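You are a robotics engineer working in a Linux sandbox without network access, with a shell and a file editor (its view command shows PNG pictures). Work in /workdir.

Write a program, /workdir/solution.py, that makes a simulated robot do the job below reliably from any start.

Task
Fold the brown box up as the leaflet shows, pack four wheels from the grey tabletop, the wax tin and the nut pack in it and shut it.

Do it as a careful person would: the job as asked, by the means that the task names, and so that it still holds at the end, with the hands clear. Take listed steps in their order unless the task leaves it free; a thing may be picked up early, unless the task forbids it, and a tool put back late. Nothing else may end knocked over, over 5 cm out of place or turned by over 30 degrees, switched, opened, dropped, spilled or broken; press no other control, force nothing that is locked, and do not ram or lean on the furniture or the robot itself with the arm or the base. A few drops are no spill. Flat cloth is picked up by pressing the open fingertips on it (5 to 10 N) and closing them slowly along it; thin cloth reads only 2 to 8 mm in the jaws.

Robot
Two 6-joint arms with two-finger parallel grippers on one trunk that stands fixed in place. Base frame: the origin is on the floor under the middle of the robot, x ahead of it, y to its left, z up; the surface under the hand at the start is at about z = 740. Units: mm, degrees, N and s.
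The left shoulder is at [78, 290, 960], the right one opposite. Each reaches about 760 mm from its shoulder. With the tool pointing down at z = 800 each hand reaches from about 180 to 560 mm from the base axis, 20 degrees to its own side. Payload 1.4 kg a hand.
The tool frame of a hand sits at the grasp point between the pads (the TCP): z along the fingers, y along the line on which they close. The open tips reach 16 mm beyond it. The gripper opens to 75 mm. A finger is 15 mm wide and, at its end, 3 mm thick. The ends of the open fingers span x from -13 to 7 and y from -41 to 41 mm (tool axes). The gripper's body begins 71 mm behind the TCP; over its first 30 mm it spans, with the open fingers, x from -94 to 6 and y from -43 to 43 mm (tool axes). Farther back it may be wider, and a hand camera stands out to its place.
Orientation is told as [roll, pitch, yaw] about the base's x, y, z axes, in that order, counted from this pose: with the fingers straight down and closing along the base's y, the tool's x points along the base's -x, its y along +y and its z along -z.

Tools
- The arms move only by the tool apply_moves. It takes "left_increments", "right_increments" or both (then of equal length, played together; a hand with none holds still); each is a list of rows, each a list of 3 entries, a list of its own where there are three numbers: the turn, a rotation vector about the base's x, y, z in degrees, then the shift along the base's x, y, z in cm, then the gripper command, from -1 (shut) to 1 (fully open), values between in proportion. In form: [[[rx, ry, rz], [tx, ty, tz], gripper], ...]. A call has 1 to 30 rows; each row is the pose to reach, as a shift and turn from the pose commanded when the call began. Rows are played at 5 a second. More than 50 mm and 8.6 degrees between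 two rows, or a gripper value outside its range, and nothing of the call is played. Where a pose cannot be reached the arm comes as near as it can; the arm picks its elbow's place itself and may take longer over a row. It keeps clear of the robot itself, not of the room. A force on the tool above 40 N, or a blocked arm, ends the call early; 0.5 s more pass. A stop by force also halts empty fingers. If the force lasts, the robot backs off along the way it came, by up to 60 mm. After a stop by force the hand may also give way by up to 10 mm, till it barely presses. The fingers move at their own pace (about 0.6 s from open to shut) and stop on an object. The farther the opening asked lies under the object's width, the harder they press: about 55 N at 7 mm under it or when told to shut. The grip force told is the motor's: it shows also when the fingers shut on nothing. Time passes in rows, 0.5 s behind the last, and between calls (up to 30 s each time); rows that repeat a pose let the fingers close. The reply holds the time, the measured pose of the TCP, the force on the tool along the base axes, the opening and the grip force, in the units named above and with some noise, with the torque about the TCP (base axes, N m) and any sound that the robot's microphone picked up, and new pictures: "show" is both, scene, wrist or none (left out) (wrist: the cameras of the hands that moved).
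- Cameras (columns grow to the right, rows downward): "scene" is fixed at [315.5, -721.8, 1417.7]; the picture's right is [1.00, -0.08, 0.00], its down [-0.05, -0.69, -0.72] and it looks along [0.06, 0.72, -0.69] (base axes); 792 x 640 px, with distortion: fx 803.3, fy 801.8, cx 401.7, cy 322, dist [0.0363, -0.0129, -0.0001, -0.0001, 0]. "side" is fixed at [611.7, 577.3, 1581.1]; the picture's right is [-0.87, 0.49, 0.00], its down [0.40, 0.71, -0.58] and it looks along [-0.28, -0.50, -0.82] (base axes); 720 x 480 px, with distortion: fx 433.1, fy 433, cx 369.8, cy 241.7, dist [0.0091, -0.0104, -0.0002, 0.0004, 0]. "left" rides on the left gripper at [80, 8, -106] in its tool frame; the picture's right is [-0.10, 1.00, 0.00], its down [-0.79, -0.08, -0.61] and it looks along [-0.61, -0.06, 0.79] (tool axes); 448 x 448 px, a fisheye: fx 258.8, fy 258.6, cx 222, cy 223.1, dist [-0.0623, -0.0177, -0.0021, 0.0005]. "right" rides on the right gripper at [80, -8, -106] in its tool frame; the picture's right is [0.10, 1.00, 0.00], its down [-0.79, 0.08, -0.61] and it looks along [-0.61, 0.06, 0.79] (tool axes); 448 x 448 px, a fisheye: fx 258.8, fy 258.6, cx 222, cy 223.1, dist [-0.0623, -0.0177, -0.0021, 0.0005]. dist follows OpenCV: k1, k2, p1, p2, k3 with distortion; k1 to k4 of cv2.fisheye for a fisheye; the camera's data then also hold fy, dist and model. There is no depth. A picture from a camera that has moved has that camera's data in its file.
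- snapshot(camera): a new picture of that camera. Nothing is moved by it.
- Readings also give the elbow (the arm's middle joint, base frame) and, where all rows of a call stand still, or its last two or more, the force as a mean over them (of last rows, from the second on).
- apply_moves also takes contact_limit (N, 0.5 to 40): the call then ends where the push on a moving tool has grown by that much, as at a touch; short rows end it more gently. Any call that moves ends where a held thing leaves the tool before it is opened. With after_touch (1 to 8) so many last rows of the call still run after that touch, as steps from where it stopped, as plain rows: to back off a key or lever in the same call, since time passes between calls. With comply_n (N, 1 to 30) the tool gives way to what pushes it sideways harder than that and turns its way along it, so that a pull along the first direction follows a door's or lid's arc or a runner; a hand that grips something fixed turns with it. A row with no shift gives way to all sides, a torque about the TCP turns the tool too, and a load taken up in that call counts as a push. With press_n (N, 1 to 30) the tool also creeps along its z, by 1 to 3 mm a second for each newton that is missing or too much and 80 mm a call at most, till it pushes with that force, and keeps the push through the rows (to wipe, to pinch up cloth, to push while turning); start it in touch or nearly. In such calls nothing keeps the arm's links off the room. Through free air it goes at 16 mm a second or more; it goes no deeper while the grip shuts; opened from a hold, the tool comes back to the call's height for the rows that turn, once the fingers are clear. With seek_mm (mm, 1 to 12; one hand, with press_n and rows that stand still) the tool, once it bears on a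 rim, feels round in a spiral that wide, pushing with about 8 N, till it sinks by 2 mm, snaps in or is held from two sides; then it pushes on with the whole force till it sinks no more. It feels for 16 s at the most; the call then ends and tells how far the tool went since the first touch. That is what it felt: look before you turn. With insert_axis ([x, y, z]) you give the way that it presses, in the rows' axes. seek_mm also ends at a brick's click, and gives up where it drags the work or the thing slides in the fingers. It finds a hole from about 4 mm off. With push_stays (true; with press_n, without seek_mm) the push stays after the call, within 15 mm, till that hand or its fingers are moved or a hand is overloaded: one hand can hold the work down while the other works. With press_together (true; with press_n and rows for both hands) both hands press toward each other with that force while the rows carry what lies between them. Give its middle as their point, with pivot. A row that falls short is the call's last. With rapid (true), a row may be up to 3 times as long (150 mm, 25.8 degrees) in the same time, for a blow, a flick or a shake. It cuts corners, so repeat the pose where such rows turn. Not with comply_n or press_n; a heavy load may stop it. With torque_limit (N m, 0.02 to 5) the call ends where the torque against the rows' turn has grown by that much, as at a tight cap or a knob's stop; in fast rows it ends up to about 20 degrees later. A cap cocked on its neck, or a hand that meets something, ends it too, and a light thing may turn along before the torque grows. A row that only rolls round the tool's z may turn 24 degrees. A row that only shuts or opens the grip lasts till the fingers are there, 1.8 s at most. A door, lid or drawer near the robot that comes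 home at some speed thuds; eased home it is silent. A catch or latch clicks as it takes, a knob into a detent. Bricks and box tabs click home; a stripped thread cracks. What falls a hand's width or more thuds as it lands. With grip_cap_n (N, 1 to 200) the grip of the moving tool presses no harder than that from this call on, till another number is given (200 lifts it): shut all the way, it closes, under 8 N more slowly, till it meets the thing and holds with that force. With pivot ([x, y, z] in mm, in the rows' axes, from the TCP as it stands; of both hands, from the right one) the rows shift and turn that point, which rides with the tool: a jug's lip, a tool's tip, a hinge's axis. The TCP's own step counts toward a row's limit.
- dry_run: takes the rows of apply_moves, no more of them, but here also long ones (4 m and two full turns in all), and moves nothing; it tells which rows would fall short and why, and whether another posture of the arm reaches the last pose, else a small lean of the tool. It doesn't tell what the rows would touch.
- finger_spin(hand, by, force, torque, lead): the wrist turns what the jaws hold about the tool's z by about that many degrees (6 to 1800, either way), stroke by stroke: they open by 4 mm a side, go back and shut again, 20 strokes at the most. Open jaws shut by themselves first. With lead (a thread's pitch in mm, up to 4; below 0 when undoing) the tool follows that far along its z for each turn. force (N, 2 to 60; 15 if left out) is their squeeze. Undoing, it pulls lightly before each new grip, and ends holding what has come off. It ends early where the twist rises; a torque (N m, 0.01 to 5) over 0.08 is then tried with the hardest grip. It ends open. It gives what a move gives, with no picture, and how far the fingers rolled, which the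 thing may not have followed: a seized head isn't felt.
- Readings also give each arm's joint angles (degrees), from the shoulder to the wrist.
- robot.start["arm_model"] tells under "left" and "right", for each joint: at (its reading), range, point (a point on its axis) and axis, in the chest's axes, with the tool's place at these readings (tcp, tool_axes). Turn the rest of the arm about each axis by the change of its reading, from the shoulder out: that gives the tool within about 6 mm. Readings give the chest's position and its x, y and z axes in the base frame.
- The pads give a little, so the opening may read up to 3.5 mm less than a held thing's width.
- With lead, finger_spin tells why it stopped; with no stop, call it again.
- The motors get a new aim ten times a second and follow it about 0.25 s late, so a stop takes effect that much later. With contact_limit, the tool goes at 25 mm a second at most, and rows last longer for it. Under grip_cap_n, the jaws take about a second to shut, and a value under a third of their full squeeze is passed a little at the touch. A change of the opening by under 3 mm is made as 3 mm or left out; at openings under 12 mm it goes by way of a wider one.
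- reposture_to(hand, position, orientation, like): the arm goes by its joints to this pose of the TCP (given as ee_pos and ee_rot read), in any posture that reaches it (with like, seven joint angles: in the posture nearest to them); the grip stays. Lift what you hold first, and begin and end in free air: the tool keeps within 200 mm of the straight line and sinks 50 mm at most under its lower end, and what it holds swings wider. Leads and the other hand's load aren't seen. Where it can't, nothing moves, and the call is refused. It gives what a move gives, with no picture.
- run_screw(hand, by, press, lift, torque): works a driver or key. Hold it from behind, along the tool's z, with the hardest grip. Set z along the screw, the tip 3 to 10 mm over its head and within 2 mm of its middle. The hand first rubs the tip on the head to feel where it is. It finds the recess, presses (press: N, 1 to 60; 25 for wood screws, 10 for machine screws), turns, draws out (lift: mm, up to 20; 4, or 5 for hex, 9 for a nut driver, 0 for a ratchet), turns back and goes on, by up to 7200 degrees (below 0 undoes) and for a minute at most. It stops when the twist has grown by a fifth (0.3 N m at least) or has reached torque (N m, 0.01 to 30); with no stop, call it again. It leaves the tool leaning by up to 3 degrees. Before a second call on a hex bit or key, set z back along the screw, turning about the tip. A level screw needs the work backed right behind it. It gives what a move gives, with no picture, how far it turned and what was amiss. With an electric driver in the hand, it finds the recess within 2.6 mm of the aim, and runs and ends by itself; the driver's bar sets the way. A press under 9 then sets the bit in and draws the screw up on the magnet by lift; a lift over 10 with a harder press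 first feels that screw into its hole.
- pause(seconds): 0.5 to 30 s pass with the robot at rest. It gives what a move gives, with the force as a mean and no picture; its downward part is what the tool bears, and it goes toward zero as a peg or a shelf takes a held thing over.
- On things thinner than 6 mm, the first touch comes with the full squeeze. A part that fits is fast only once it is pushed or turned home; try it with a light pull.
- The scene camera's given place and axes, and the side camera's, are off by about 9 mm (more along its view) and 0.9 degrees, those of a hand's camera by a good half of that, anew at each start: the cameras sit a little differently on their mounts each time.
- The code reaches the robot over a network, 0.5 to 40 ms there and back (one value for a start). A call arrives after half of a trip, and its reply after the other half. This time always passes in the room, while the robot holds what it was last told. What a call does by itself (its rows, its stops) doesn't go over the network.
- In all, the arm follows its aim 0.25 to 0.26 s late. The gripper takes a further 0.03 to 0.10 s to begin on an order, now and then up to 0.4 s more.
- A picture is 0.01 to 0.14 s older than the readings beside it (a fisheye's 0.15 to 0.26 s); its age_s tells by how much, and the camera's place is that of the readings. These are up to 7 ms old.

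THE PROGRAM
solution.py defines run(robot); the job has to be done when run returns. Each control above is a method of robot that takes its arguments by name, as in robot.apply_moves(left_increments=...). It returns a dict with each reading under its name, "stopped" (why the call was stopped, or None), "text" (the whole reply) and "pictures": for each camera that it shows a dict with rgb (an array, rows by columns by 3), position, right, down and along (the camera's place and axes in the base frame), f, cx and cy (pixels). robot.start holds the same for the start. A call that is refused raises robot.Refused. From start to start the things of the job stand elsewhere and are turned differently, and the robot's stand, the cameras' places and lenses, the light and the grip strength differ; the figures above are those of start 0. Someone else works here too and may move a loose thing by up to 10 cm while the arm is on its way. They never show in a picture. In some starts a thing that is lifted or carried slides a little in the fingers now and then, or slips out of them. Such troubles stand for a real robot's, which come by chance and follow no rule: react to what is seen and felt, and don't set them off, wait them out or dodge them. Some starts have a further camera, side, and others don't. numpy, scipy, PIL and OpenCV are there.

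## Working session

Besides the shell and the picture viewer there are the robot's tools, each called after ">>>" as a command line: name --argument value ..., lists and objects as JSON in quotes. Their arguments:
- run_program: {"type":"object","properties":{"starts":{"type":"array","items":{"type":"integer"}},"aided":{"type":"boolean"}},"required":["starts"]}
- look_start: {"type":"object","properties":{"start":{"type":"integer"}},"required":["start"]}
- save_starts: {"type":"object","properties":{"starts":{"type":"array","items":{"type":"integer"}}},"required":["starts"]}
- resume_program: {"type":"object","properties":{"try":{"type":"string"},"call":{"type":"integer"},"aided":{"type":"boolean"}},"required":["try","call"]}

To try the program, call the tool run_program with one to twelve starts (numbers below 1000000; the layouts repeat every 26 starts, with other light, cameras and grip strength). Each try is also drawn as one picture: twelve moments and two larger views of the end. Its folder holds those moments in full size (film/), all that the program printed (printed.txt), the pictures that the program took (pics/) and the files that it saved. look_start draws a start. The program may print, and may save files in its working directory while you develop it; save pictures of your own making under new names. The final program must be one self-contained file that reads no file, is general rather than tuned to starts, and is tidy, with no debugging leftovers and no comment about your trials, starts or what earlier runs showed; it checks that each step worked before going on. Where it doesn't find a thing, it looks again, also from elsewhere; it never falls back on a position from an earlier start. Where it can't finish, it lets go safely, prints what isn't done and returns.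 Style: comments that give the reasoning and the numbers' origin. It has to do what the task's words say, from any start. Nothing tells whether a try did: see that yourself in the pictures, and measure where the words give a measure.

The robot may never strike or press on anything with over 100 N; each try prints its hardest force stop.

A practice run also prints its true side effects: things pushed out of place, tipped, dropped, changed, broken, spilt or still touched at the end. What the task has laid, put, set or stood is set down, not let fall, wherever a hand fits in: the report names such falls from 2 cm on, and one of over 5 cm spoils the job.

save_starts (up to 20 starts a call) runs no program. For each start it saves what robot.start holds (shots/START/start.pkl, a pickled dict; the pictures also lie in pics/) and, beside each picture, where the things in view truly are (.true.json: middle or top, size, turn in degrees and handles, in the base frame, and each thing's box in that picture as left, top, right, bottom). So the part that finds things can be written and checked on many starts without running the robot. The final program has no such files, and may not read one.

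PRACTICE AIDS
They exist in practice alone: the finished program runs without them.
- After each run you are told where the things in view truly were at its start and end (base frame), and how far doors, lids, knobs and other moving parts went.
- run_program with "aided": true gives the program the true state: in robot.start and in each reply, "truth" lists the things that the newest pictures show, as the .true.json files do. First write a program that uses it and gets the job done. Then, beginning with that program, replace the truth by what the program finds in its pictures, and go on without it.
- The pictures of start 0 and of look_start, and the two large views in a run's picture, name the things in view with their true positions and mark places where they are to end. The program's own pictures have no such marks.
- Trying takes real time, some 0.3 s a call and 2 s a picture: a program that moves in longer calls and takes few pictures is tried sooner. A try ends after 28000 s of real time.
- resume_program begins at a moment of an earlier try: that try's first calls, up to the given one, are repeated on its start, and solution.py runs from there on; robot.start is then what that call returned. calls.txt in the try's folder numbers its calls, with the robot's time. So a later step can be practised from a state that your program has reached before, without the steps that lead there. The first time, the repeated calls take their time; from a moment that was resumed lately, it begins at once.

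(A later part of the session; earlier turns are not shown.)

```bash
cd /workdir && cat src/e_pack.py src/g_job.py dev/dbg.py mk.sh
```

```text
# ---------------------------------------------------------------- moving the wheels, the tin and the pack

HOVER = 70 * Z          # a thing lifted so far clears the walls by 20 mm
GRIP_LEAN = 20          # a finger has one straight and one 45 degree edge; leant so, it is narrow both ways
PARKING_LEANS = (GRIP_LEAN, 32, 42, -8)     # more for a thing far off, less for one by the robot's base
# Beside the room that the box sweeps while it is folded, and within easy reach.
PARKING = {"left": [(x, y) for x in range(290, 451, 20) for y in range(240, 401, 20) if x + y / 4 <= 510],
           "right": [(x, y) for x in range(335, 436, 20) for y in range(-490, -409, 20)]}
# In the box (inside: x -73.5 to 77, y +-110): the wings need 6 mm along the sides, the flap 4 mm along the front
# wall, and a finger 15 mm beside each thing. Name, x, y and the hand's yaw.
PACKING = [("wheel", 36, -58, 0), ("wheel", -32, -58, 0), ("wheel", 36, 58, 0), ("wheel", -32, 58, 0),
           ("wax tin", -27, 0, 90), ("nut pack", 36, 0, 90)]


def gripping(place, yaw, lean, opening):
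    """The fingers' ends 9 mm above the underside of a thing that stands there."""
    rot = leaning(yaw, lean)
    return Aim(place, rot, opening, TIP - 9 * rot[2])


def in_the_way(thing):
    x, y, _ = thing.place
    return y < 225 if KINDS[thing.name].hand == "left" else y > np.interp(x, [400, 480], [-380, -420])


class Packer(Worker):
    def __init__(self, robot):
        super().__init__(robot)
        self.tried_grips = []       # a grip that failed is not chosen again while there is another

    def in_box(self, place):
        rot, origin = self.belief.box()
        return (place - origin) @ rot

    def sight(self, views):
        return [thing for view in views for name in KINDS for thing in find_things(view, name)]

    def search(self, hand, enough):
        """Look over that hand's side of the table, from one place after another, till enough is seen."""
        s, things = SIGN[hand], []
        for x, y in ((400, 250 * s - 50), (300, 300 * s - 50), (520, 200 * s - 50), (380, -30), (400, 420 * s)):
            things += self.sight([self.look_at(hand, A([x, y, TABLE]), 220)])
            if not enough(merged(things)):
                things += self.sight(self.hands.look(self.fixed_cameras))
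            if enough(merged(things)):
                return merged(things)
        raise Unfinished(f"not all things for the {hand} hand were found")

    def obstacles(self, things, but):
        rims = [thing.rim() for thing in things if np.linalg.norm(thing.place - but.place) > 25]
        return np.vstack([rim_points(self.belief.frames()), *rims])

    def plan_grip(self, thing, things, leans, lengthwise=False):
        """The tightness, yaw and lean of the roomiest grip on a thing."""
        hand, (length, width, _) = KINDS[thing.name].hand, KINDS[thing.name].size
        natural, obstacles = heading(hand, thing.place), self.obstacles(things, thing)
        yaws = np.arange(0, 360, 10) if length == width else thing.yaw + 90 + np.arange(0, 360, 180 if lengthwise else 90)
        opening = 75 if np.abs(self.in_box(thing.place)[:2] / [HALF_X, HALF_Y]).max() > 1 else length + 12

        def cost(yaw, lean):
            grip = gripping(thing.place, yaw, lean, opening)
            tight = max(self.tightness(hand, grip, obstacles, 10), self.tightness(hand, grip.but(HOVER)))
            failed = sum(np.linalg.norm(old.place - grip.place) < 15 and np.linalg.norm(old.rot - grip.rot) < 0.4 for old in self.tried_grips)
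            return tight + 8 * failed + (1 - cos(yaw - natural)) + abs(lean - GRIP_LEAN) / 10

        return min((cost(yaw, lean), yaw, lean, opening) for yaw in yaws for lean in leans)

    def pick(self, thing, things, leans, lengthwise=False):
        """Hover over a thing, look again and take it. Returns the hand's lean, and its yaw less the thing's."""
        hand, size = KINDS[thing.name].hand, KINDS[thing.name].size
        for _ in range(3):
            _, yaw, lean, opening = self.plan_grip(thing, things, leans, lengthwise)
            seen = self.sight([self.look_from(hand, gripping(thing.place, yaw, lean, opening).but(HOVER), height=100)])
            near = [other for other in seen if other.name == thing.name and np.linalg.norm(other.place - thing.place) < 40]
            if not near:
                raise Unfinished(f"the {thing.name} is no longer where it was seen")
            expected, thing, things = thing, merged(near)[0], merged(seen + things)
            swing = 0 if size[0] == size[1] else (thing.yaw - expected.yaw + 90) % 180 - 90
            if np.linalg.norm(thing.place - expected.place) < 15 and abs(swing) < 15 and thing.doubt < 5:
                break
        grip = gripping(thing.place, yaw + swing, lean, opening)
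        self.tried_grips.append(grip)
        self.go(hand, grip.but(35 * Z), speed=100)
        self.go(hand, grip, speed=30, rest=1)
        if self.miss(hand)[2] < -5:
            raise Unfinished(f"a finger landed on something beside the {thing.name}")
        self.go(hand, grip.but(opening=0), grip_cap_n=25, rest=5)
        self.go(hand, grip.but(HOVER, opening=0), speed=100)
        if not size[1] - 7 < self.opening(hand) < size[0] + 3:
            raise Unfinished(f"the {thing.name} is not between the jaws")
        self.tried_grips.pop()
        return lean, yaw + swing - thing.yaw

    def set_down(self, hand, aim):
        """Lower what the hand holds till it stands, and leave it. Returns how much too high it stood."""
        self.go(hand, aim.but(HOVER), aim.but(35 * Z), speed=100)
        self.go(hand, aim.but(-2 * Z), speed=30, rest=1)
        short, free = -self.miss(hand)[2], aim.but(place=self.hands.place(hand, aim.point), opening=self.opening(hand) + 10)
        self.go(hand, free, rest=2)
        self.go(hand, free.but(HOVER), speed=100, rest=2, show="wrist")
        return short

    def park(self, thing, things):
        """Move a thing to the nearest free place at the side. The pack is left lengthwise between the jaws of an unturned hand."""
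        hand, (length, width, _) = KINDS[thing.name].hand, KINDS[thing.name].size
        others = A([other.place for other in things if other is not thing] + [np.zeros(3)])
        places = np.insert(A(PARKING[hand], float), 2, TABLE, axis=1)
        place = places[np.argmin(np.linalg.norm(places - thing.place, axis=1) + 20 * np.maximum(90 - cdist(places, others).min(1), 0))]
        lean, twist = self.pick(thing, things, PARKING_LEANS)
        best = heading(hand, place) + (0 if length == width or abs(sin(twist)) > 0.7 else 90)
        aims = [gripping(place, best + more, lean, 75) for more in sorted(range(-120, 121, 15), key=abs)]
        aim = min(aims, key=lambda aim: self.tightness(hand, aim, self.obstacles(things, thing), 10)).but(opening=0)
        self.travel(hand, aim.but(HOVER), height=100)
        self.set_down(hand, aim)

    def clear_table(self):
        """Put the things aside that lie where the box is folded, or so far off that the hand must lean to reach them."""
        for hand in SIGN:
            names = [name for name, kind in KINDS.items() if kind.hand == hand]
            for _ in range(12):
                things = self.search(hand, lambda seen: sum(thing.name in names for thing in seen) == sum(KINDS[name].count for name in names))
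                awkward = [thing for thing in things if thing.name in names and (in_the_way(thing) or self.plan_grip(thing, [], [GRIP_LEAN], True)[0] > 10)]
                if not awkward:
                    break
                try:
                    self.park(min(awkward, key=lambda thing: self.plan_grip(thing, things, PARKING_LEANS)[0]), things)
                except Unfinished as trouble:
                    self.recover(trouble)
            else:
                raise Unfinished("the table could not be cleared for folding")
            self.go_home(hand)

    def recover(self, trouble):
        print("trying again, since", trouble)
        self.let_go()

    def is_packed(self, thing, number=None):
        """Whether it lies at one of the places meant for its kind, or at that one."""
        return any(name == thing.name and np.linalg.norm(self.in_box(thing.place)[:2] - [x, y]) < 12
                   for name, x, y, _ in (PACKING if number is None else PACKING[number:number + 1]))

    def pack_one(self, number):
        name, x, y, yaw = PACKING[number]
        hand = KINDS[name].hand

        def loose(things):
            return [thing for thing in things if thing.name == name and not self.is_packed(thing)]

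        things = self.search(hand, loose)
        cost, thing = min(((self.plan_grip(thing, things, [GRIP_LEAN], True)[0], thing) for thing in loose(things)), key=lambda pair: pair[0])
        if cost > 40:
            self.park(thing, things)
            return False
        self.pick(thing, things, [GRIP_LEAN], True)
        aim = gripping(self.at((x, y, CARD), DOWN, 0).place, self.belief.x[YAW] + yaw, GRIP_LEAN, 0)
        view = self.look_from(hand, aim.but(HOVER), height=100)
        self.belief.box_may_have_moved(2, 0.5)
        self.belief.track([view])
        # The thing may have slid in the fingers: aim with its middle as the camera sees it now.
        expected = self.hands.place(hand, aim.point)
        slid = [held.place - expected for held in find_things(view, name, expected[2]) if held.doubt < 4 and np.linalg.norm(held.place - expected) < 20]
        aim = aim.but(place=self.at((x, y, CARD), DOWN, 0).place, point=aim.point + sum(slid[:1], np.zeros(3)) @ aim.rot)
        short = self.set_down(hand, aim)
        return short < 12 and any(self.is_packed(thing, number) for thing in self.sight(self.hands.look([hand])))

    def pack(self):
        for number, (name, _, _, _) in enumerate(PACKING):
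            self.go_home(OTHER[KINDS[name].hand])
            for _ in range(5):
                try:
                    if self.pack_one(number):
                        break
                except Unfinished as trouble:
                    self.recover(trouble)
            else:
                raise Unfinished(f"a {name} could not be packed")
        self.go_home("right")


# ---------------------------------------------------------------- the job

PACKING_PLACE = (370, -20, -40)     # the lid points away from both hands' ways into the box
SHUTTING_PLACE = (425, -25, -116)   # the front wall faces the left hand and the lid the right


class Job(Folder, Packer):
    def attempt(self, step, done, creases=(), tries=4):
        """Do a step, which begins and ends with the hands clear, and look. Do it again while it isn't done."""
        for _ in range(tries):
            if done():
                return
            try:
                step()
            except Unfinished as trouble:
                self.recover(trouble)
            self.observe(SIGN, creases)
        if not done():
            raise Unfinished(f"it did not work in {tries} tries")

    def fold(self, step, least):
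        """A step that is to leave these creases folded by at least so much."""
        self.attempt(step, lambda: all(self.angle(name) >= angle for name, angle in least.items()), list(least))

    def bring(self, pose):
        self.attempt(lambda: self.move_box(pose), lambda: self.is_near(pose))

    def plan(self):
        """The steps in the leaflet's order."""
        yield "find the flat box", self.survey
        yield "make room for folding", self.clear_table
        yield "slide the flat box into place", lambda: self.attempt(self.drag_blank, lambda: self.is_near(self.lifting_place(), (18, 35, 1)))
        yield "fold the right side up", lambda: self.fold(self.fold_right_side, {"right side": 72, "right back ear": -20})
        yield "fold the left side up", lambda: self.fold(self.fold_left_side, {"left side": 72})
        for side in ("right", "left"):
            yield f"fold the {side} front ear in", lambda side=side: self.fold(lambda: self.fold_ear(side, "front"), {side + " front ear": 80})
        yield "fold and lock the front wall", lambda: self.attempt(self.fold_front_wall, lambda: self.hands.clicks, tries=2)
        for side in ("right", "left"):
            yield f"fold the {side} back ear in", lambda side=side: self.fold(lambda: self.fold_ear(side, "back"), {side + " back ear": 80})
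        yield "raise the back wall and the lid", lambda: self.fold(self.raise_lid, {"back wall": 22})
        for side in ("right", "left"):
            yield f"fold the {side} wing", lambda side=side: self.fold(lambda: self.fold_wing(side), {side + " lid wing": 75})
        yield "fold the lid's flap", lambda: self.fold(self.fold_flap, {"lid flap": 55})
        yield "turn the box for packing", lambda: self.bring(PACKING_PLACE)
        yield "pack the wheels, the wax tin and the nut pack", self.pack
        yield "turn the box for shutting", lambda: self.bring(SHUTTING_PLACE)
        yield "shut the lid", lambda: self.fold(self.shut_lid, {"back wall": 80, "lid": 80})

# ======== dev helpers
import pickle, time, sys, traceback
np.set_printoptions(precision=1, suppress=True, linewidth=200)
SHORT={'right side':'sR','left side':'sL','right front ear':'feR','left front ear':'feL','right back ear':'beR','left back ear':'beL','front wall':'F','wall top':'T','inner wall':'I','back wall':'B','lid':'L','right lid wing':'wR','left lid wing':'wL','lid flap':'fl'}
def finger_edges(opening):
    behind = np.arange(0, 66, 1.5); thick = np.interp(behind, [0, 25, 65], [3, 6.5, 23])
    return np.vstack([np.c_[x + 0 * behind, s * (opening / 2 + y * thick), TIP[2] - behind] for x in (6.7, -13 - behind) for y in (0, 1) for s in (1, -1)])
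def truth(reply):
    out={}
    for t in reply.get('truth',[]):
        if t['name']=='brown box': out['box']=(*t['centre'],(t['yaw']+270)%360-180,t['tilt'])
        elif 'now' in t: out[t['name'][10:]]=t['now']
    T={t['name'][10:]:t for t in reply.get('truth',[])}
    if 'box' in out and not out['box'][4] and 'back wall' not in out:
        Q=turn(out['box'][3]*Z); o=A(out['box'][:3]); loc=lambda p:(A(p)-o)@Q-[81.5,0,.5]
        if 'lid' in T: p=loc(T['lid']['pivot']); out['back wall']=np.degrees(np.arctan2(p[2],p[0]))
    return out
def tstr(reply):
    return ' '.join('%s=%s'%(SHORT.get(k,k), ('%.0f'%v) if k!='box' else ','.join('%.0f'%a for a in v)) for k,v in truth(reply).items() if k=='box' or abs(v)>=1.5 and not(k in QUIET and abs(v-90)<8))
def odd(r):
    return [l[:200] for l in r['text'].split('\n') if l.strip() and not l.startswith(('time','stops so far','left_','right_','left joints','right joints','chest','truth')) and 'png' not in l and 'icture' not in l]
_print=print
def print(*a,loud=False,**k):
    line=' '.join(map(str,a))
    if FAKE or loud or line.startswith(('SAVED','FAILED','ALL DONE','trying','while')): _print(line[:230])
    if not FAKE: open('trace.txt','a').write(line+'\n')
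fmt=lambda v:','.join('%.0f'%x for x in v)
SHARE=[0]; _fit=Belief.fit
def _spyfit(s,v): SHARE[0]=_fit(s,v); return SHARE[0]
Belief.fit=_spyfit
FAKE=False; QUIET=(); STATE=None; TRACE={}; STOP=None
SKIP=('go','roll','pinch','travel','draw_back','braced','follow','both','touch','withdraw','go_home','look_from','<lambda>','<listcomp>')
class Spy:
    "passes calls on; keeps the newest truth and counts the calls"
    def __init__(s,robot): s.r=robot; s.start=robot.start; s.Refused=robot.Refused; s.t={}; s.things=[]; s.when=None
    def __getattr__(s,name):
        def call(**kw):
            r=getattr(s.r,name)(**kw)
            if r.get('pictures') and r.get('truth'):
                s.t.update(truth(r)); s.things=[t for t in r['truth'] if t['name'] in KINDS]
            return r
        return call
class Dev(Job):
    trace=0
    def __init__(s,robot,state=None):
        robot=robot if FAKE else Spy(robot)
        Job.__init__(s,robot); s.r=robot; s.b=s.belief; s.h=s.hands; s.n=0
        if state:
            s.b.__dict__.update(state['b']); s.__dict__.update(state.get('j',{})); s.h.stopped=set(state.get('stopped',())); s.h.clicks=state.get('clicks',0)
            for h in SIGN:
                a=s.h.arms[h]; a.command,a.joints,a.lead,d=state[h]; a.aim=Aim(**d)
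    def state(s):
        return {'b':s.b.__dict__,'stopped':s.h.stopped,'clicks':s.h.clicks,'j':{k:v for k,v in s.__dict__.items() if k not in('r','b','h','belief','hands','trace','n')},**{h:(a.command,a.joints,a.lead,a.aim.__dict__) for h,a in s.h.arms.items()}}
    def save(s,name):
        if FAKE: return
        s.h.reply=s.r.pause(seconds=0.5); pickle.dump(s.state(),open(name+'.pkl','wb')); open('saved.txt','a').write('SAVED %s t %s\n'%(name,s.h.reply['time']))
    def rep(s,h,tag=''):
        Q,o=s.b.box(); a=s.h.aim(h); r=s.h.reply
        print(tag,h[0],fmt((a.place-o)@Q),'d',fmt((s.h.place(h,a.point)-a.place)@Q),'F',fmt(A(r[h+'_ft_force'])@Q),'w%.0f'%r[h+'_opening'],tstr(r) if r['pictures'] else '', *odd(r))
    def log(s):
        s.n+=1; pickle.dump((s.b.__dict__,s.h.reply),open('log%02d.pkl'%s.n,'wb'))
    def both(s,paths,**kw):
        f=sys._getframe(1)
        while f.f_code.co_name in SKIP: f=f.f_back
        trace=TRACE.get(f.f_code.co_name,s.trace)
        if trace>1 and kw.get('show','none')=='none': kw['show']='scene' if trace==2 else 'both'
        err=None
        try: Job.both(s,paths,**kw)
        except Unfinished as e: err=e
        if FAKE:
            s.r.report(s,paths,f)
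            if err: raise err
            return
        if trace>1: s.log()
        if trace or err or odd(s.h.reply):
            for h in list(paths)[:1 if trace else 2]: s.rep(h,'  %d %s:%d'%(s.n,f.f_code.co_name[:10],f.f_lineno))
        if err: raise err
    def go_home(s,hand):
        stopped=hand in s.h.stopped
        if stopped and not FAKE:
            s.h.stopped.remove(hand); Job.go_home(s,hand); s.h.stopped.add(hand); m=s.miss(hand)
            if np.linalg.norm(m)>3: print('  resync',hand,m)
        Job.go_home(s,hand)
    def observe(s,*a,**k):
        x=s.b.x.copy(); before=s.b.angles()
        if not FAKE: s.r.t={}; s.h.reply={**s.h.reply,'pictures':{}}
        track=s.b.track
        def spy(views,*aa,**kk):
            if not FAKE:
                s.n+=1; pickle.dump((dict(x=s.b.x,cov=s.b.cov),[{k:v for k,v in w.__dict__.items() if k in('name','picture','joints','opening','mount')} for w in views],s.b.table_colours,s.r.t),open('obs%02d.pkl'%s.n,'wb'))
                return track(views,*aa,**kk)
            return 1
        s.b.track=spy
        err=None
        try: Job.observe(s,*a,**k)
        except Unfinished as e: err=e
        finally: del s.b.track
        if FAKE: return
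        t=s.r.t; an=s.b.angles()
        print(' ',s.n,'OBS',fmt(x[POSE]),'->',fmt(s.b.x[POSE]),'err',s.b.x[POSE]-A(t['box'])[[0,1,3]] if 'box' in t else None,'%.0f%%'%(100*SHARE[0]),
              ' '.join('%s=%.0f/%s'%(SHORT[k],an[k],'%.0f'%t[k] if k in t else '?') for k in an if (k in t and abs(t[k]-an[k])>4) or abs(before[k]-an[k])>4 or k in (a[1] if len(a)>1 else ())))
        if err: raise err
    def pick(s,thing,things,*a):
        if not FAKE: print('  pick',thing.name,fmt(thing.place[:2]),fmt(s.plan_grip(thing,things,*a)))
        return Job.pick(s,thing,things,*a)
    def set_down(s,hand,aim):
        short=Job.set_down(s,hand,aim)
        if not FAKE and s.r.things:
            t=min(s.r.things,key=lambda t:np.linalg.norm(A(t['centre'][:2])-aim.place[:2]))
            print('  set',t['name'],fmt(aim.place[:2]),'err',fmt(A(t['centre'][:2])-aim.place[:2]),'z',t['centre'][2],'tilt',t['tilt'],'short %.1f'%short,'slid',fmt(aim.point-gripping(Z,0,20,0).point))
        return short
def run(robot):
    d=Dev(robot,STATE); first=STATE['j']['stage'] if STATE else 0; t0=time.time()
    for i,(name,step) in enumerate(d.plan()):
        if i<first: continue
        if STOP is not None and i>=STOP: break
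        d.stage=i
        if i>first: d.save('s%d'%i)
        print('== %d %s (real %.0f)'%(i,name,time.time()-t0))
        try: step()
        except Unfinished as e:
            print('FAILED',name,e); d.let_go(); return
        except Exception:
            print(traceback.format_exc()[-220:],loud=True); print(traceback.format_exc()); print('FAILED',name); return
        if i==0 and not FAKE: print('  box',d.b.x[POSE],'true',d.r.t.get('box'),'errors',d.b.joint_error('left'),d.b.joint_error('right'))
    d.stage=i+(STOP is None); d.save('s%d'%d.stage); print('ALL DONE',d.h.reply['time'])
#!/bin/bash
# mk.sh 'python settings' [RUN STATE] : build solution.py for dev; with RUN/STATE embeds that state and prints the call to resume from
cat src/[a-y]_*.py dev/dbg.py > solution.py
if [ -f "$1" ]; then cat "$1" >> solution.py; else echo "$1" >> solution.py; fi
if [ -n "$2" ]; then
python3 - "$2" "$3" <<'P'
import sys,glob,base64,re
run=sorted(glob.glob('runs/%s*'%sys.argv[1]))[0]
open('solution.py','a').write('\nimport base64\nSTATE=pickle.loads(base64.b64decode(%r))\n'%base64.b64encode(open(f'{run}/{sys.argv[2]}.pkl','rb').read()))
t=re.search(r'SAVED %s t ([\d.]+)'%sys.argv[2],open((glob.glob(run+'/saved.txt')+[run+'/printed.txt'])[0]).read()).group(1)
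print(run,t,[l[:60] for l in open(run+'/calls.txt') if re.search(r'\b%s\b'%re.escape(t),l[:40])])
P
fi
python3 -m py_compile solution.py
```

```bash
cd /workdir && sed -n 1,250p src/f_fold.py
```

```text
# ---------------------------------------------------------------- folding

WORK_PLACE = (385, -55, 0)          # x, y, yaw: both hands reach all round a box here, and stay clear of the leaflet
WRIST_TILT = {"left": 28, "right": 14}      # toward the robot: lets the wrist lean far over the box


def easy_axes(hand, place, yaw=0.0, outward=0.0):
    """Fingers down, but leant toward the shoulder where the arm would else be stretched out."""
    inward = unit([60 - place[0], 300 * SIGN[hand] - place[1]])
    for lean in range(0, 50, 5):
        rot = tool_axes(yaw, lean * inward + [0, SIGN[hand] * outward])
        joints = inverse(hand, place - rot @ TIP, rot)
        if joints is not None and joints[2] > 45:
            break
    return rot


class Folder(Worker):
    def press(self, hand, x, y, force=HOLD):
        """Hold the box down with shut fingers."""
        spot = self.at((x, y, CARD), DOWN, 0, push=-force * Z)
        spot = spot.but(rot=easy_axes(hand, spot.place, outward=22))
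        self.touch(hand, spot.but(point=TIP + X * (6.7 if spot.rot[2, 0] < 0 else -13)))

    def braced(self, hand, *aims, hold=-HOLD * Z, **options):
        """Move one hand while the other, which holds the box, leans against its push."""
        holder = self.hands.aim(OTHER[hand])
        paths = {hand: list(aims)}
        if hold is not None:
            paths[OTHER[hand]] = [holder.but(push=hold - aim.push * [1, 1, 0]) for aim in aims]
        self.both(paths, **options)

    def follow(self, hand, aims, most=14, **options):
        """Go through the aims against springy card, adding to their push what each miss shows to be lacking."""
        extra = np.zeros(3)
        for aim in aims:
            for _ in range(4):
                push = aim.push + extra
                push *= min(1, most / (np.linalg.norm(push) + 1e-9))
                self.braced(hand, aim.but(push=push), yielding=True, **options)
                extra = push - aim.push + np.clip(0.7 * self.hands.arms[hand].force_for(self.miss(hand)), -2, 2)
                if np.linalg.norm(self.miss(hand)) < 6:
                    break

    def check_hold(self, hand, what, thickness=CARD):
        if not 0.3 * thickness < self.opening(hand) < thickness + 3:
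            raise Unfinished(f"the {hand} hand does not hold the {what}")

    def relax(self, hand, push=0 * Z, **options):
        """Take the place where the hand has come to rest as its aim, so that it no longer strains the box."""
        aim = self.hands.aim(hand)
        self.go(hand, aim.but(place=self.hands.place(hand, aim.point), push=push), **options)

    def pinch(self, hand, what, thickness=CARD, relax=True):
        self.go(hand, self.hands.aim(hand).but(opening=0), rest=3, yielding=True)
        self.check_hold(hand, what, thickness)
        if relax:
            self.relax(hand)

    def roll(self, hand, crease, end, push=-3 * Z, **options):
        """Swing the pinched card about its crease. The slight push keeps the crease on the table."""
        (axes, shift), start = self.belief.frames()[crease], self.angle(crease)
        axis, pivot = axes @ PANELS[crease].axis, axes @ PANELS[crease].pivot + shift
        aim = self.hands.aim(hand).but(push=push)
        self.go(hand, *[aim.turned(axis * (angle - start), pivot) for angle in steps(start, end)], **options)
        self.check_hold(hand, crease)
        self.belief.assume_crease(crease, end, 3)

    # ----- moving the box

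    def is_near(self, pose, within=(18, 18, 5)):
        return (np.abs(self.belief.x[POSE] - pose) < within).all()

    def lifting_place(self):
        """Where the right hand reaches the flat blank's back ear and also, clear of the robot's base, the middle of its side."""
        yaw = self.belief.x[YAW]
        return A([np.interp(yaw, [-32, -5, 14], [440, 378, 336]), -45, yaw])

    def carry_box(self, hand, pose, push=0 * Z):
        """Slide the box to that x, y and yaw with the hand that holds it."""
        change = pose - self.belief.x[POSE]
        aim, middle = self.hands.aim(hand).but(push=push), self.belief.box()[1]
        self.go(hand, *[aim.turned(change[2] * share * Z, middle).but(share * change * [1, 1, 0]) for share in steps(0, 1, 0.13)], rest=1)
        self.belief.x[POSE] += change

    def drag_blank(self):
        """The open fingertips hold better on the card than the card on the table (friction 0.7), so they can slide it."""
        middle = self.at((55, 0, CARD), DOWN, 75).place        # about the centre of its weight
        hand = "right" if middle[1] < 0 else "left"
        spot = Aim(middle, leaning(heading(hand, middle), 15), 75, TIP + 6.7 * X, -9 * Z)
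        way = self.lifting_place() - self.belief.x[POSE]
        self.touch(hand, spot)
        self.carry_box(hand, self.belief.x[POSE] + way, spot.push + 0.7 * 9 * unit(way))
        self.relax(hand, spot.push)
        self.withdraw(hand)

    def tip_box(self, hand, angle, x):
        """Pitch the box about a line across it, by the pinched wall. Returns the aims that lower it again."""
        aim = self.hands.aim(hand).but(push=0 * Z)
        aims = [aim.turned(self.way(Y) * a, self.at((x, 0, 0), DOWN, 0).place) for a in np.linspace(0, angle, 4)]
        self.go(hand, *aims, rest=1)
        return aims[::-1]

    def hold_front(self, flipped, y, height=16):
        """The double front wall is a rigid handle for the whole box. The wrist's range lets the left hand
        hold it at yaws of 60 to -55 degrees, and flipped at -20 to -200."""
        grip = self.at((-HALF_X + CARD, y, height), tool_axes(90 if flipped else -90), 40)
        self.travel("left", grip.but(70 * Z), grip.but(40 * Z), height=125)
        self.go("left", grip)
        self.pinch("left", "front wall", 10)

    def take_box_to(self, pose):
        """Bring the box there and go on holding it, bearing down as if on the floor panel behind the front wall."""
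        if self.belief.x[YAW] > -30:
            self.hold_front(False, 25)
            self.carry_box("left", (350, 15, -50))
            self.withdraw("left", 70, 35)
            self.observe(["left"])
        self.hold_front(True, -68)
        self.carry_box("left", pose)
        self.observe(["right"])

    def bear_down(self):
        """The hand on the front wall presses as if on the floor panel behind it."""
        aim, spot = self.hands.aim("left"), self.at((-35, -25, 16), DOWN, 0).place
        self.go("left", aim.but(place=spot, point=(spot - aim.tcp) @ aim.rot, push=-HOLD * Z))

    # ----- the sides

    def side_pinch(self, side, angle, opening, x=0, depth=25, tilt=None):
        """The fingers astride a side wall, their ends so far down from its upper edge."""
        s = SIGN[side]
        rot = turn(-s * 90 * X) @ turn(-(WRIST_TILT[side] if tilt is None else tilt) * Y) @ DOWN
        return self.at((x, s * (HALF_Y + WALL - depth), CARD / 2), rot, opening, panel=side + " side", angle=angle)

    def take_side(self, side, **where):
        self.travel(side, self.side_pinch(side, None, 36, depth=-25, **where))
        self.go(side, self.side_pinch(side, None, 36, **where))
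        self.pinch(side, side + " side")

    def hold_right_side(self):
        """Pinch the right side, and slide the box to the work place by it."""
        self.take_side("right")
        if not self.is_near(WORK_PLACE):
            self.roll("right", "right side", 85, 0 * Z)
            self.carry_box("right", WORK_PLACE)
            self.observe(["left"])

    def set_side(self, side):
        """Card keeps about 0.6 of the angle to which it was held, so the wall is folded over till its ears touch."""
        self.roll(side, side + " side", 140, rest=40)
        self.roll(side, side + " side", 85, 0 * Z)
        self.withdraw(side, opening=30)
        self.belief.assume_crease(side + " side", 82, 3)

    def lift_back_ear(self):
        """No finger gets under flat card. But a finger's corner, pushed on the cut edge of the small
        back ear, lifts it by friction; the ear then stays up by some 20 degrees."""
        rot = turn(14.6 * Z) @ turn(12 * X) @ turn(-5 * Y) @ DOWN        # one corner of one finger leads
        corner, edge, out = A([6.7, -20, 15.7]), A([124.2, -154, 0]), A([0.447, -0.894, 0])

        def on_ear(gap, push, angle=0, rise=0):
            aim = self.at(edge + gap * out, DOWN, 40, corner, push, "right back ear", angle)
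            return aim.but(rise * Z, rot=self.way(rot))

        self.travel("right", on_ear(10, 0 * Z, rise=40), on_ear(6, 0 * Z, rise=8))
        self.go("right", on_ear(3, -Z), speed=25)
        self.go("right", on_ear(-3, -5.5 * out - Z), speed=10)
        self.go("right", *[on_ear(-3, -5.5 * out + Z * min(2, a / 12), a, 1.5 + min(4, a / 6)) for a in steps(0, 48, 8)], speed=50, rest=8)
        self.go("right", self.hands.aim("right").but(self.way([6, -25, -5]), push=0 * Z))
        self.belief.assume_crease("right back ear", 20, 8)

    def raise_right_side(self):
        """The lower finger goes under the raised ear. Shutting the jaws on it swings the side up."""
        rot, corner = turn(45 * X) @ DOWN, A([6.7, -27.5, 15.7])
        self.travel("right", self.at((104, -178, 30), rot, 55, corner), self.at((104, -170, 6), rot, 55, corner), height=40)
        self.go("right", self.at((104, -146, 5), rot, 55, corner), speed=30)
        self.go("right", self.at((104, -142, 7), rot, 40, A([6.7, -20, 15.7])), self.side_pinch("right", 45, 0, 111, 22, 0), speed=30, yielding=True)
        self.pinch("right", "right back ear")
        self.belief.assume_crease("right side", 45, 6)
        self.withdraw("left")
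        self.roll("right", "right side", 90, rest=8)
        self.roll("right", "right side", 50, 0 * Z)
        self.draw_back("right", opening=30)
        self.belief.assume_crease("right side", 45, 6)
        self.belief.assume_crease("right back ear", 5, 8)

    def fold_right_side(self):
        if self.angle("right side") < 25:
            self.press("left", 0, 20)
            if self.angle("right back ear") < 15:
                self.lift_back_ear()
            self.raise_right_side()
            self.observe(["right"], ["right side"])
        self.hold_right_side()
        self.set_side("right")

    def raise_left_side(self):
        """The right hand tips the blank's front up, so that the left hand's lower finger gets under the left side."""
        self.hold_right_side()
        lower = self.tip_box("right", 10, 150)
        rot, corner = self.way(np.eye(3)).T @ self.side_pinch("left", 45, 0).rot, A([6.7, 37.5, 15.7])
        self.travel("left", self.at((-45, 215, 60), rot, 75, corner), self.at((-45, 190, 7), rot, 75, corner))
        self.go("left", self.at((-45, 140, 6), rot, 75, corner))
        self.go("right", *lower)
        self.go("left", self.side_pinch("left", 45, 0, -35), speed=30, yielding=True)
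        self.pinch("left", "left side")
        self.withdraw("right", opening=30)
        self.belief.assume_crease("left side", 45, 6)

    def fold_left_side(self):
        if self.angle("left side") < 25:
            self.raise_left_side()
        else:
            self.take_side("left")
        self.set_side("left")

    # ----- the ears

    def fold_ear(self, side, end):
        """The inner finger sweeps the ear round, then the jaws fold it nearly flat against its wall."""
        s, name = SIGN[side], f"{side} {end} ear"
        ahead = 1 if end == "back" else -1
        if end == "back" and not self.is_near((345, -85, 0), (25, 25, 8)):
            self.hold_front(False, 25)
            self.carry_box("left", (345, -85, 0))
            self.withdraw("left", 70, 35)
            self.observe(SIGN)
        rot = self.side_pinch(side, None, 0, tilt=10 if end == "back" else 5).rot

        def against(angle, opening, gap=0, force=0):
            # A finger touches the ear's upper edge 15 mm behind its end, with its straight or its sloping side.
            # Nearer the crease than 40 mm, it would fold the softened wall instead.
            point = (6.7 if end == "back" else -28, -s * (opening / 2 + 2), 0.7)
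            reach = np.interp(angle, [90, 140], [40, 44 if end == "back" else 50])
            aim = self.at((ahead * (78.5 + reach), s * 159, -2 - gap), DOWN, opening, point, panel=name, angle=angle)
            return aim.but(rot=rot, push=self.way(-ahead * force * sin(angle) * X))

        def closing(angle, force=0):
            return against(angle, min(70, 6 + 42 * sin(angle) + (162 - angle)), 0, force)

        start = self.angle(name)
        self.press(OTHER[side], 10, -s * 50, 10)
        self.travel(side, against(start, 70, 12).but(45 * Z), against(start, 70, 12), height=130)
        self.go(side, *[closing(angle, 1.5) for angle in steps(start, 162)], speed=80, rest=25, yielding=True)
        self.go(side, *map(closing, steps(162, 80)), speed=120, yielding=True)
        self.go(side, self.hands.aim(side).but(45 * Z), speed=120)
        self.belief.assume_crease(name, 86, 6)
```

```bash
cd /workdir && sed -n 250,430p src/f_fold.py
```

```text
        self.belief.assume_crease(name, 86, 6)
        self.withdraw(OTHER[side])
        self.go_home(side)

    # ----- the front wall

    def on_front_flap(self, wall, top, inner, lean, opening, force, reach=172, y=25):
        """The left hand's farther fingertip on the outside of the inner wall, with the three creases at these angles."""
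        axes, shift = panel_frames({"front wall": wall, "wall top": top, "inner wall": inner})["inner wall"]
        corner = np.interp(wall + top + inner, [160, 200], [3, 0])
        return self.at(axes @ A([-reach, y, 0]) + shift, tool_axes(-90, (-lean, 0)), opening, (0, opening / 2 + corner, TIP[2]), force * axes[:, 2])

    def raise_front_wall(self):
        self.take_side("right", x=15, tilt=-20)
        self.roll("right", "right side", 93, 0 * Z)
        self.carry_box("right", (430, -70, -50))
        self.observe(["left"])
        held = self.hands.aim("right")
        self.tip_box("right", 9, 150)
        low = self.at((-155, 25, 14), tool_axes(-90, (-45, 0)), 0)
        self.travel("left", low.but(self.way([-50, 0, 60])), low.but(self.way([-45, 0, 3])))
        self.go("left", low)
        under = self.on_front_flap(14, 7, 6, 45, 0, 2.5, 152)
        self.both({"right": [held.but(push=-5 * Z - under.push * [1, 1, 0])], "left": [under]}, speed=40)
        self.braced("left", under)
        self.braced("left", *[self.on_front_flap(angle, 8, 7, 45, max(0, angle - 45), 3.5, 158) for angle in steps(14, 88)])
        for name, angle in (("front wall", 89), ("wall top", 6), ("inner wall", 5), ("left front ear", 90), ("right front ear", 90)):
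            self.belief.assume_crease(name, angle, 3)
        self.belief.box_may_have_moved(6, 2)
        self.belief.fit(self.hands.look([*self.fixed_cameras, "left"]))

    def roll_front_wall(self):
        """The farther fingertip curls the wall top and the inner wall over, while the nearer one comes to lie outside."""
        def bent(bend):
            top, reach = min(max(bend - 15, bend / 2), 98), np.interp(bend, [24, 60], [167, 173])
            lean = np.interp(bend, [20, 45, 80, 110, 125], [45, 35, 18, 5, 0])
            force = np.interp(bend, [0, 45, 80, 120], [0, 330, 330, 300]) / (reach - 135)      # the creases' moment (N mm) over the lever
            tip = self.on_front_flap(90, top, bend - top, lean, 0, 0, reach)
            span = (tip.place - self.at((-HALF_X - CARD / 2, 0, 0), DOWN, 0).place) @ self.way(X)
            aim = self.on_front_flap(90, top, bend - top, lean, span / cos(lean) + np.interp(bend, [30, 85, 110], [30, 5, 0]), force, reach)
            return aim.but(push=aim.push + self.way(X) * max(0, 3.5 - aim.push @ self.way(X)))

        def astride(opening, height, down, lean=0):
            return self.at((-HALF_X - CARD / 2, 25, height), tool_axes(-90, (0, lean)), opening, (0, -opening / 2, TIP[2]), (2, 0, -down))

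        self.belief.assume_crease("right side", 93, 2)
        self.roll("right", "right side", 89, -5 * Z)
        self.follow("left", map(bent, range(24, 121, 12)))
        self.follow("left", [astride(36, 24, 8), astride(32, 19, 4)], most=18)
        for opening, lean in ((24, 12), (16, 24), (0, 24)):     # the lean makes room for the right hand
            self.braced("left", astride(max(opening, 9), 20, 2, lean).but(opening=opening), yielding=True, rest=3)
        self.check_hold("left", "front wall", 10)
        for name, angle in (("front wall", 90), ("wall top", 80), ("inner wall", 100), ("right side", 88), ("left side", 88)):
            self.belief.assume_crease(name, angle, 2)
        self.relax("left", -2 * Z)
        self.withdraw("right", opening=30)

    def lock_front_wall(self):
        """The left jaws hold the tabs over their slots, lightly enough to let the inner wall slide down.
        The right hand presses on the wall's top; the tabs click home at about 20 N."""
        self.observe(["right"])
        top = self.at((-HALF_X + CARD, -90, WALL + CARD), tool_axes(0, (0, -10)), 0, TIP - 3 * X)
        for force in (26, 30, 32):
            self.go("left", self.hands.aim("left"), grip_cap_n=7, rest=4, yielding=True)
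            self.touch("right", top.but(push=-force * Z))
            self.go("right", self.hands.aim("right"), rest=8, yielding=True)
            self.draw_back("right", 30)
            self.go("left", self.hands.aim("left"), grip_cap_n=200, rest=4, yielding=True)
            if self.hands.clicks:
                break
        self.go_home("right")
        self.withdraw("left", 70, 35 if self.hands.clicks else 75)      # an inner wall that springs back needs room

    def fold_front_wall(self):
        if self.angle("inner wall") < 80:
            self.raise_front_wall()
            self.roll_front_wall()
        else:
            self.hold_front(False, 25)
        self.lock_front_wall()

    # ----- the lid

    def flap_pinch(self, opening, wall, flap, tilt=20, push=(0, 0, 0)):
        """The right hand's fingers astride the flap's free edge; the push is given in the lid's axes."""
        along, across = A([-cos(tilt), sin(tilt), 0]), A([-sin(tilt), -cos(tilt), 0])
        folds = {"back wall": wall, "lid flap": flap}
        aim = self.at((303, -10, CARD / 2), np.c_[across, np.cross(along, across), along], opening, panel="lid flap", folds=folds)
        return aim.but(push=self.way(turn(-wall * Y) @ A(push, float)))

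    def raise_lid(self):
        """Tipping the box lifts the lid's end to where it can be pinched. A pull along the lid keeps its
        own crease straight, so that only the back wall's folds."""
        self.take_box_to((365, 0, -80))
        lower = self.tip_box("left", -21, -HALF_X)
        edge = self.at((-HALF_X, 0, 0), DOWN, 0).place
        first = self.flap_pinch(75, -3, 12).turned(self.way(Y) * -21, edge)
        self.travel("right", first.but(-60 * first.rot[:, 2]), first, height=200)
        self.pinch("right", "lid flap")
        self.both({"left": lower[1:], "right": [self.flap_pinch(0, wall, 12).turned(self.way(Y) * (wall - 21), edge) for wall in (7, 14, 21)]})
        self.bear_down()
        self.go("right", *[self.flap_pinch(0, wall, 18 - wall / 3, push=(4, 0, 1.8)) for wall in steps(21, 91)], speed=100, rest=25, yielding=True)
        self.go("right", *[self.flap_pinch(0, wall, 0) for wall in steps(91, 42)], speed=100, yielding=True)
        self.belief.assume_crease("back wall", 35, 5)
        self.belief.assume_crease("lid", 0, 3)
        self.belief.assume_crease("lid flap", 0, 5)
        self.withdraw("right", 50, 40)
        self.withdraw("left", 70, 35)

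    def fold_wing(self, side):
        """The fingers come along the crease from the lid's free end, so that a roll of the wrist folds the wing."""
        s, name, tilt = SIGN[side], side + " lid wing", 10
        along, across = A([-cos(tilt), -s * sin(tilt), 0]), A([sin(tilt), -s * cos(tilt), 0])

        def astride(angle, opening, folds={"back wall": 55}):
            return self.at((247, s * 132, CARD / 2), np.c_[across, np.cross(along, across), along], opening, (6.7, 0, TIP[2]),
                           panel=name, angle=angle, folds=folds)

        self.take_box_to((490, -27, -112) if side == "right" else (450, -15, -127))
        self.bear_down()
        start = max(35, self.angle(name))
        first = astride(start, 70, {}).but(rot=astride(start, 70, {"back wall": 53, "lid": 0}).rot)
        self.travel("right", first.but(-95 * first.rot[:, 2]), first, height=280)
        self.pinch("right", name, relax=False)
        self.go("right", *[astride(angle, 0) for angle in steps(start, 160)], rest=40, yielding=True)
        self.check_hold("right", name)
        self.go("right", *[astride(angle, 0) for angle in steps(160, 90)], yielding=True)
        self.belief.assume_crease(name, 90, 4)
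        self.withdraw("right", 70, 30)
        self.withdraw("left", 70, 35)

    def fold_flap(self, most=125):
        self.take_box_to((385, -15, -75))
        self.bear_down()
        wall, start = self.angle("back wall"), max(5, self.angle("lid flap"))
        first = self.flap_pinch(50, wall, start, 40)
        self.travel("right", first.but(-60 * first.rot[:, 2]), first, height=280)
        self.pinch("right", "lid flap", relax=False)
        self.go("right", *[self.flap_pinch(0, max(wall - angle / 3, 32), angle, 40) for angle in steps(start, most)], rest=20, yielding=True)
        self.check_hold("right", "lid flap")
        self.go("right", *[self.flap_pinch(0, wall, 0.56 * most, 40)], yielding=True)
        self.belief.assume_crease("lid flap", 0.57 * most, 5)
        self.withdraw("right", 60, 30)
        self.withdraw("left", 70, 35)

    def move_box(self, pose):
        """With the fingers' ends above what lies in the box."""
        self.hold_front(True, -30, 33)
        self.carry_box("left", pose)
        self.withdraw("left", 60, 35)

    def shut_lid(self):
        def shoehorn(lean):
            return self.at((-HALF_X - CARD / 2, -45, WALL + CARD), tool_axes(180, (-lean, 0)), 30, (-7, 0, TIP[2]), (0, 0, -20))

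        def on_lid(wall, lid, force, gap=0):
            aim = self.at((131.3 + 75, 55, -gap), DOWN, 0, TIP - 3 * X, (0, 0, force), "lid", lid, {"back wall": wall})
            return aim.but(rot=self.way(turn(12 * Z) @ tool_axes(90, (np.interp(wall + lid, [33, 90, 180], [78, 52, 25]), 0))))

        self.touch("left", shoehorn(35))
        wall, lid = self.angle("back wall"), self.angle("lid")
        first = on_lid(wall, lid, 0, 15)
        self.travel("right", first.but(-90 * first.rot[:, 2]), first, height=110)
        self.go("right", *[on_lid(wall + share * (90 - wall), lid, 2.7 * share) for share in steps(0, 1, 0.17)])
        self.follow("right", [on_lid(90, angle, min(4.5, 2.5 + angle / 15)) for angle in (15, 30, 40, 48, 56, 63) if angle > lid], most=9, hold=None)
        self.go("left", *map(shoehorn, (25, 15, 5, -2)), rest=2)
        self.follow("right", [on_lid(90, 74, 5)], most=9, hold=None)
        self.go("right", on_lid(90, 80, 7))
        self.go("left", shoehorn(15), shoehorn(35))
        self.go("left", shoehorn(35).but(self.way([-25, 0, 12]), push=0 * Z))
        self.withdraw("left", 40)
        self.go("right", on_lid(90, 90, 14), rest=25)
        self.belief.assume_crease("back wall", 88, 3)
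        self.belief.assume_crease("lid", 92, 3)
        self.belief.assume_crease("lid flap", 88, 2)
        self.withdraw("right", 60)
```

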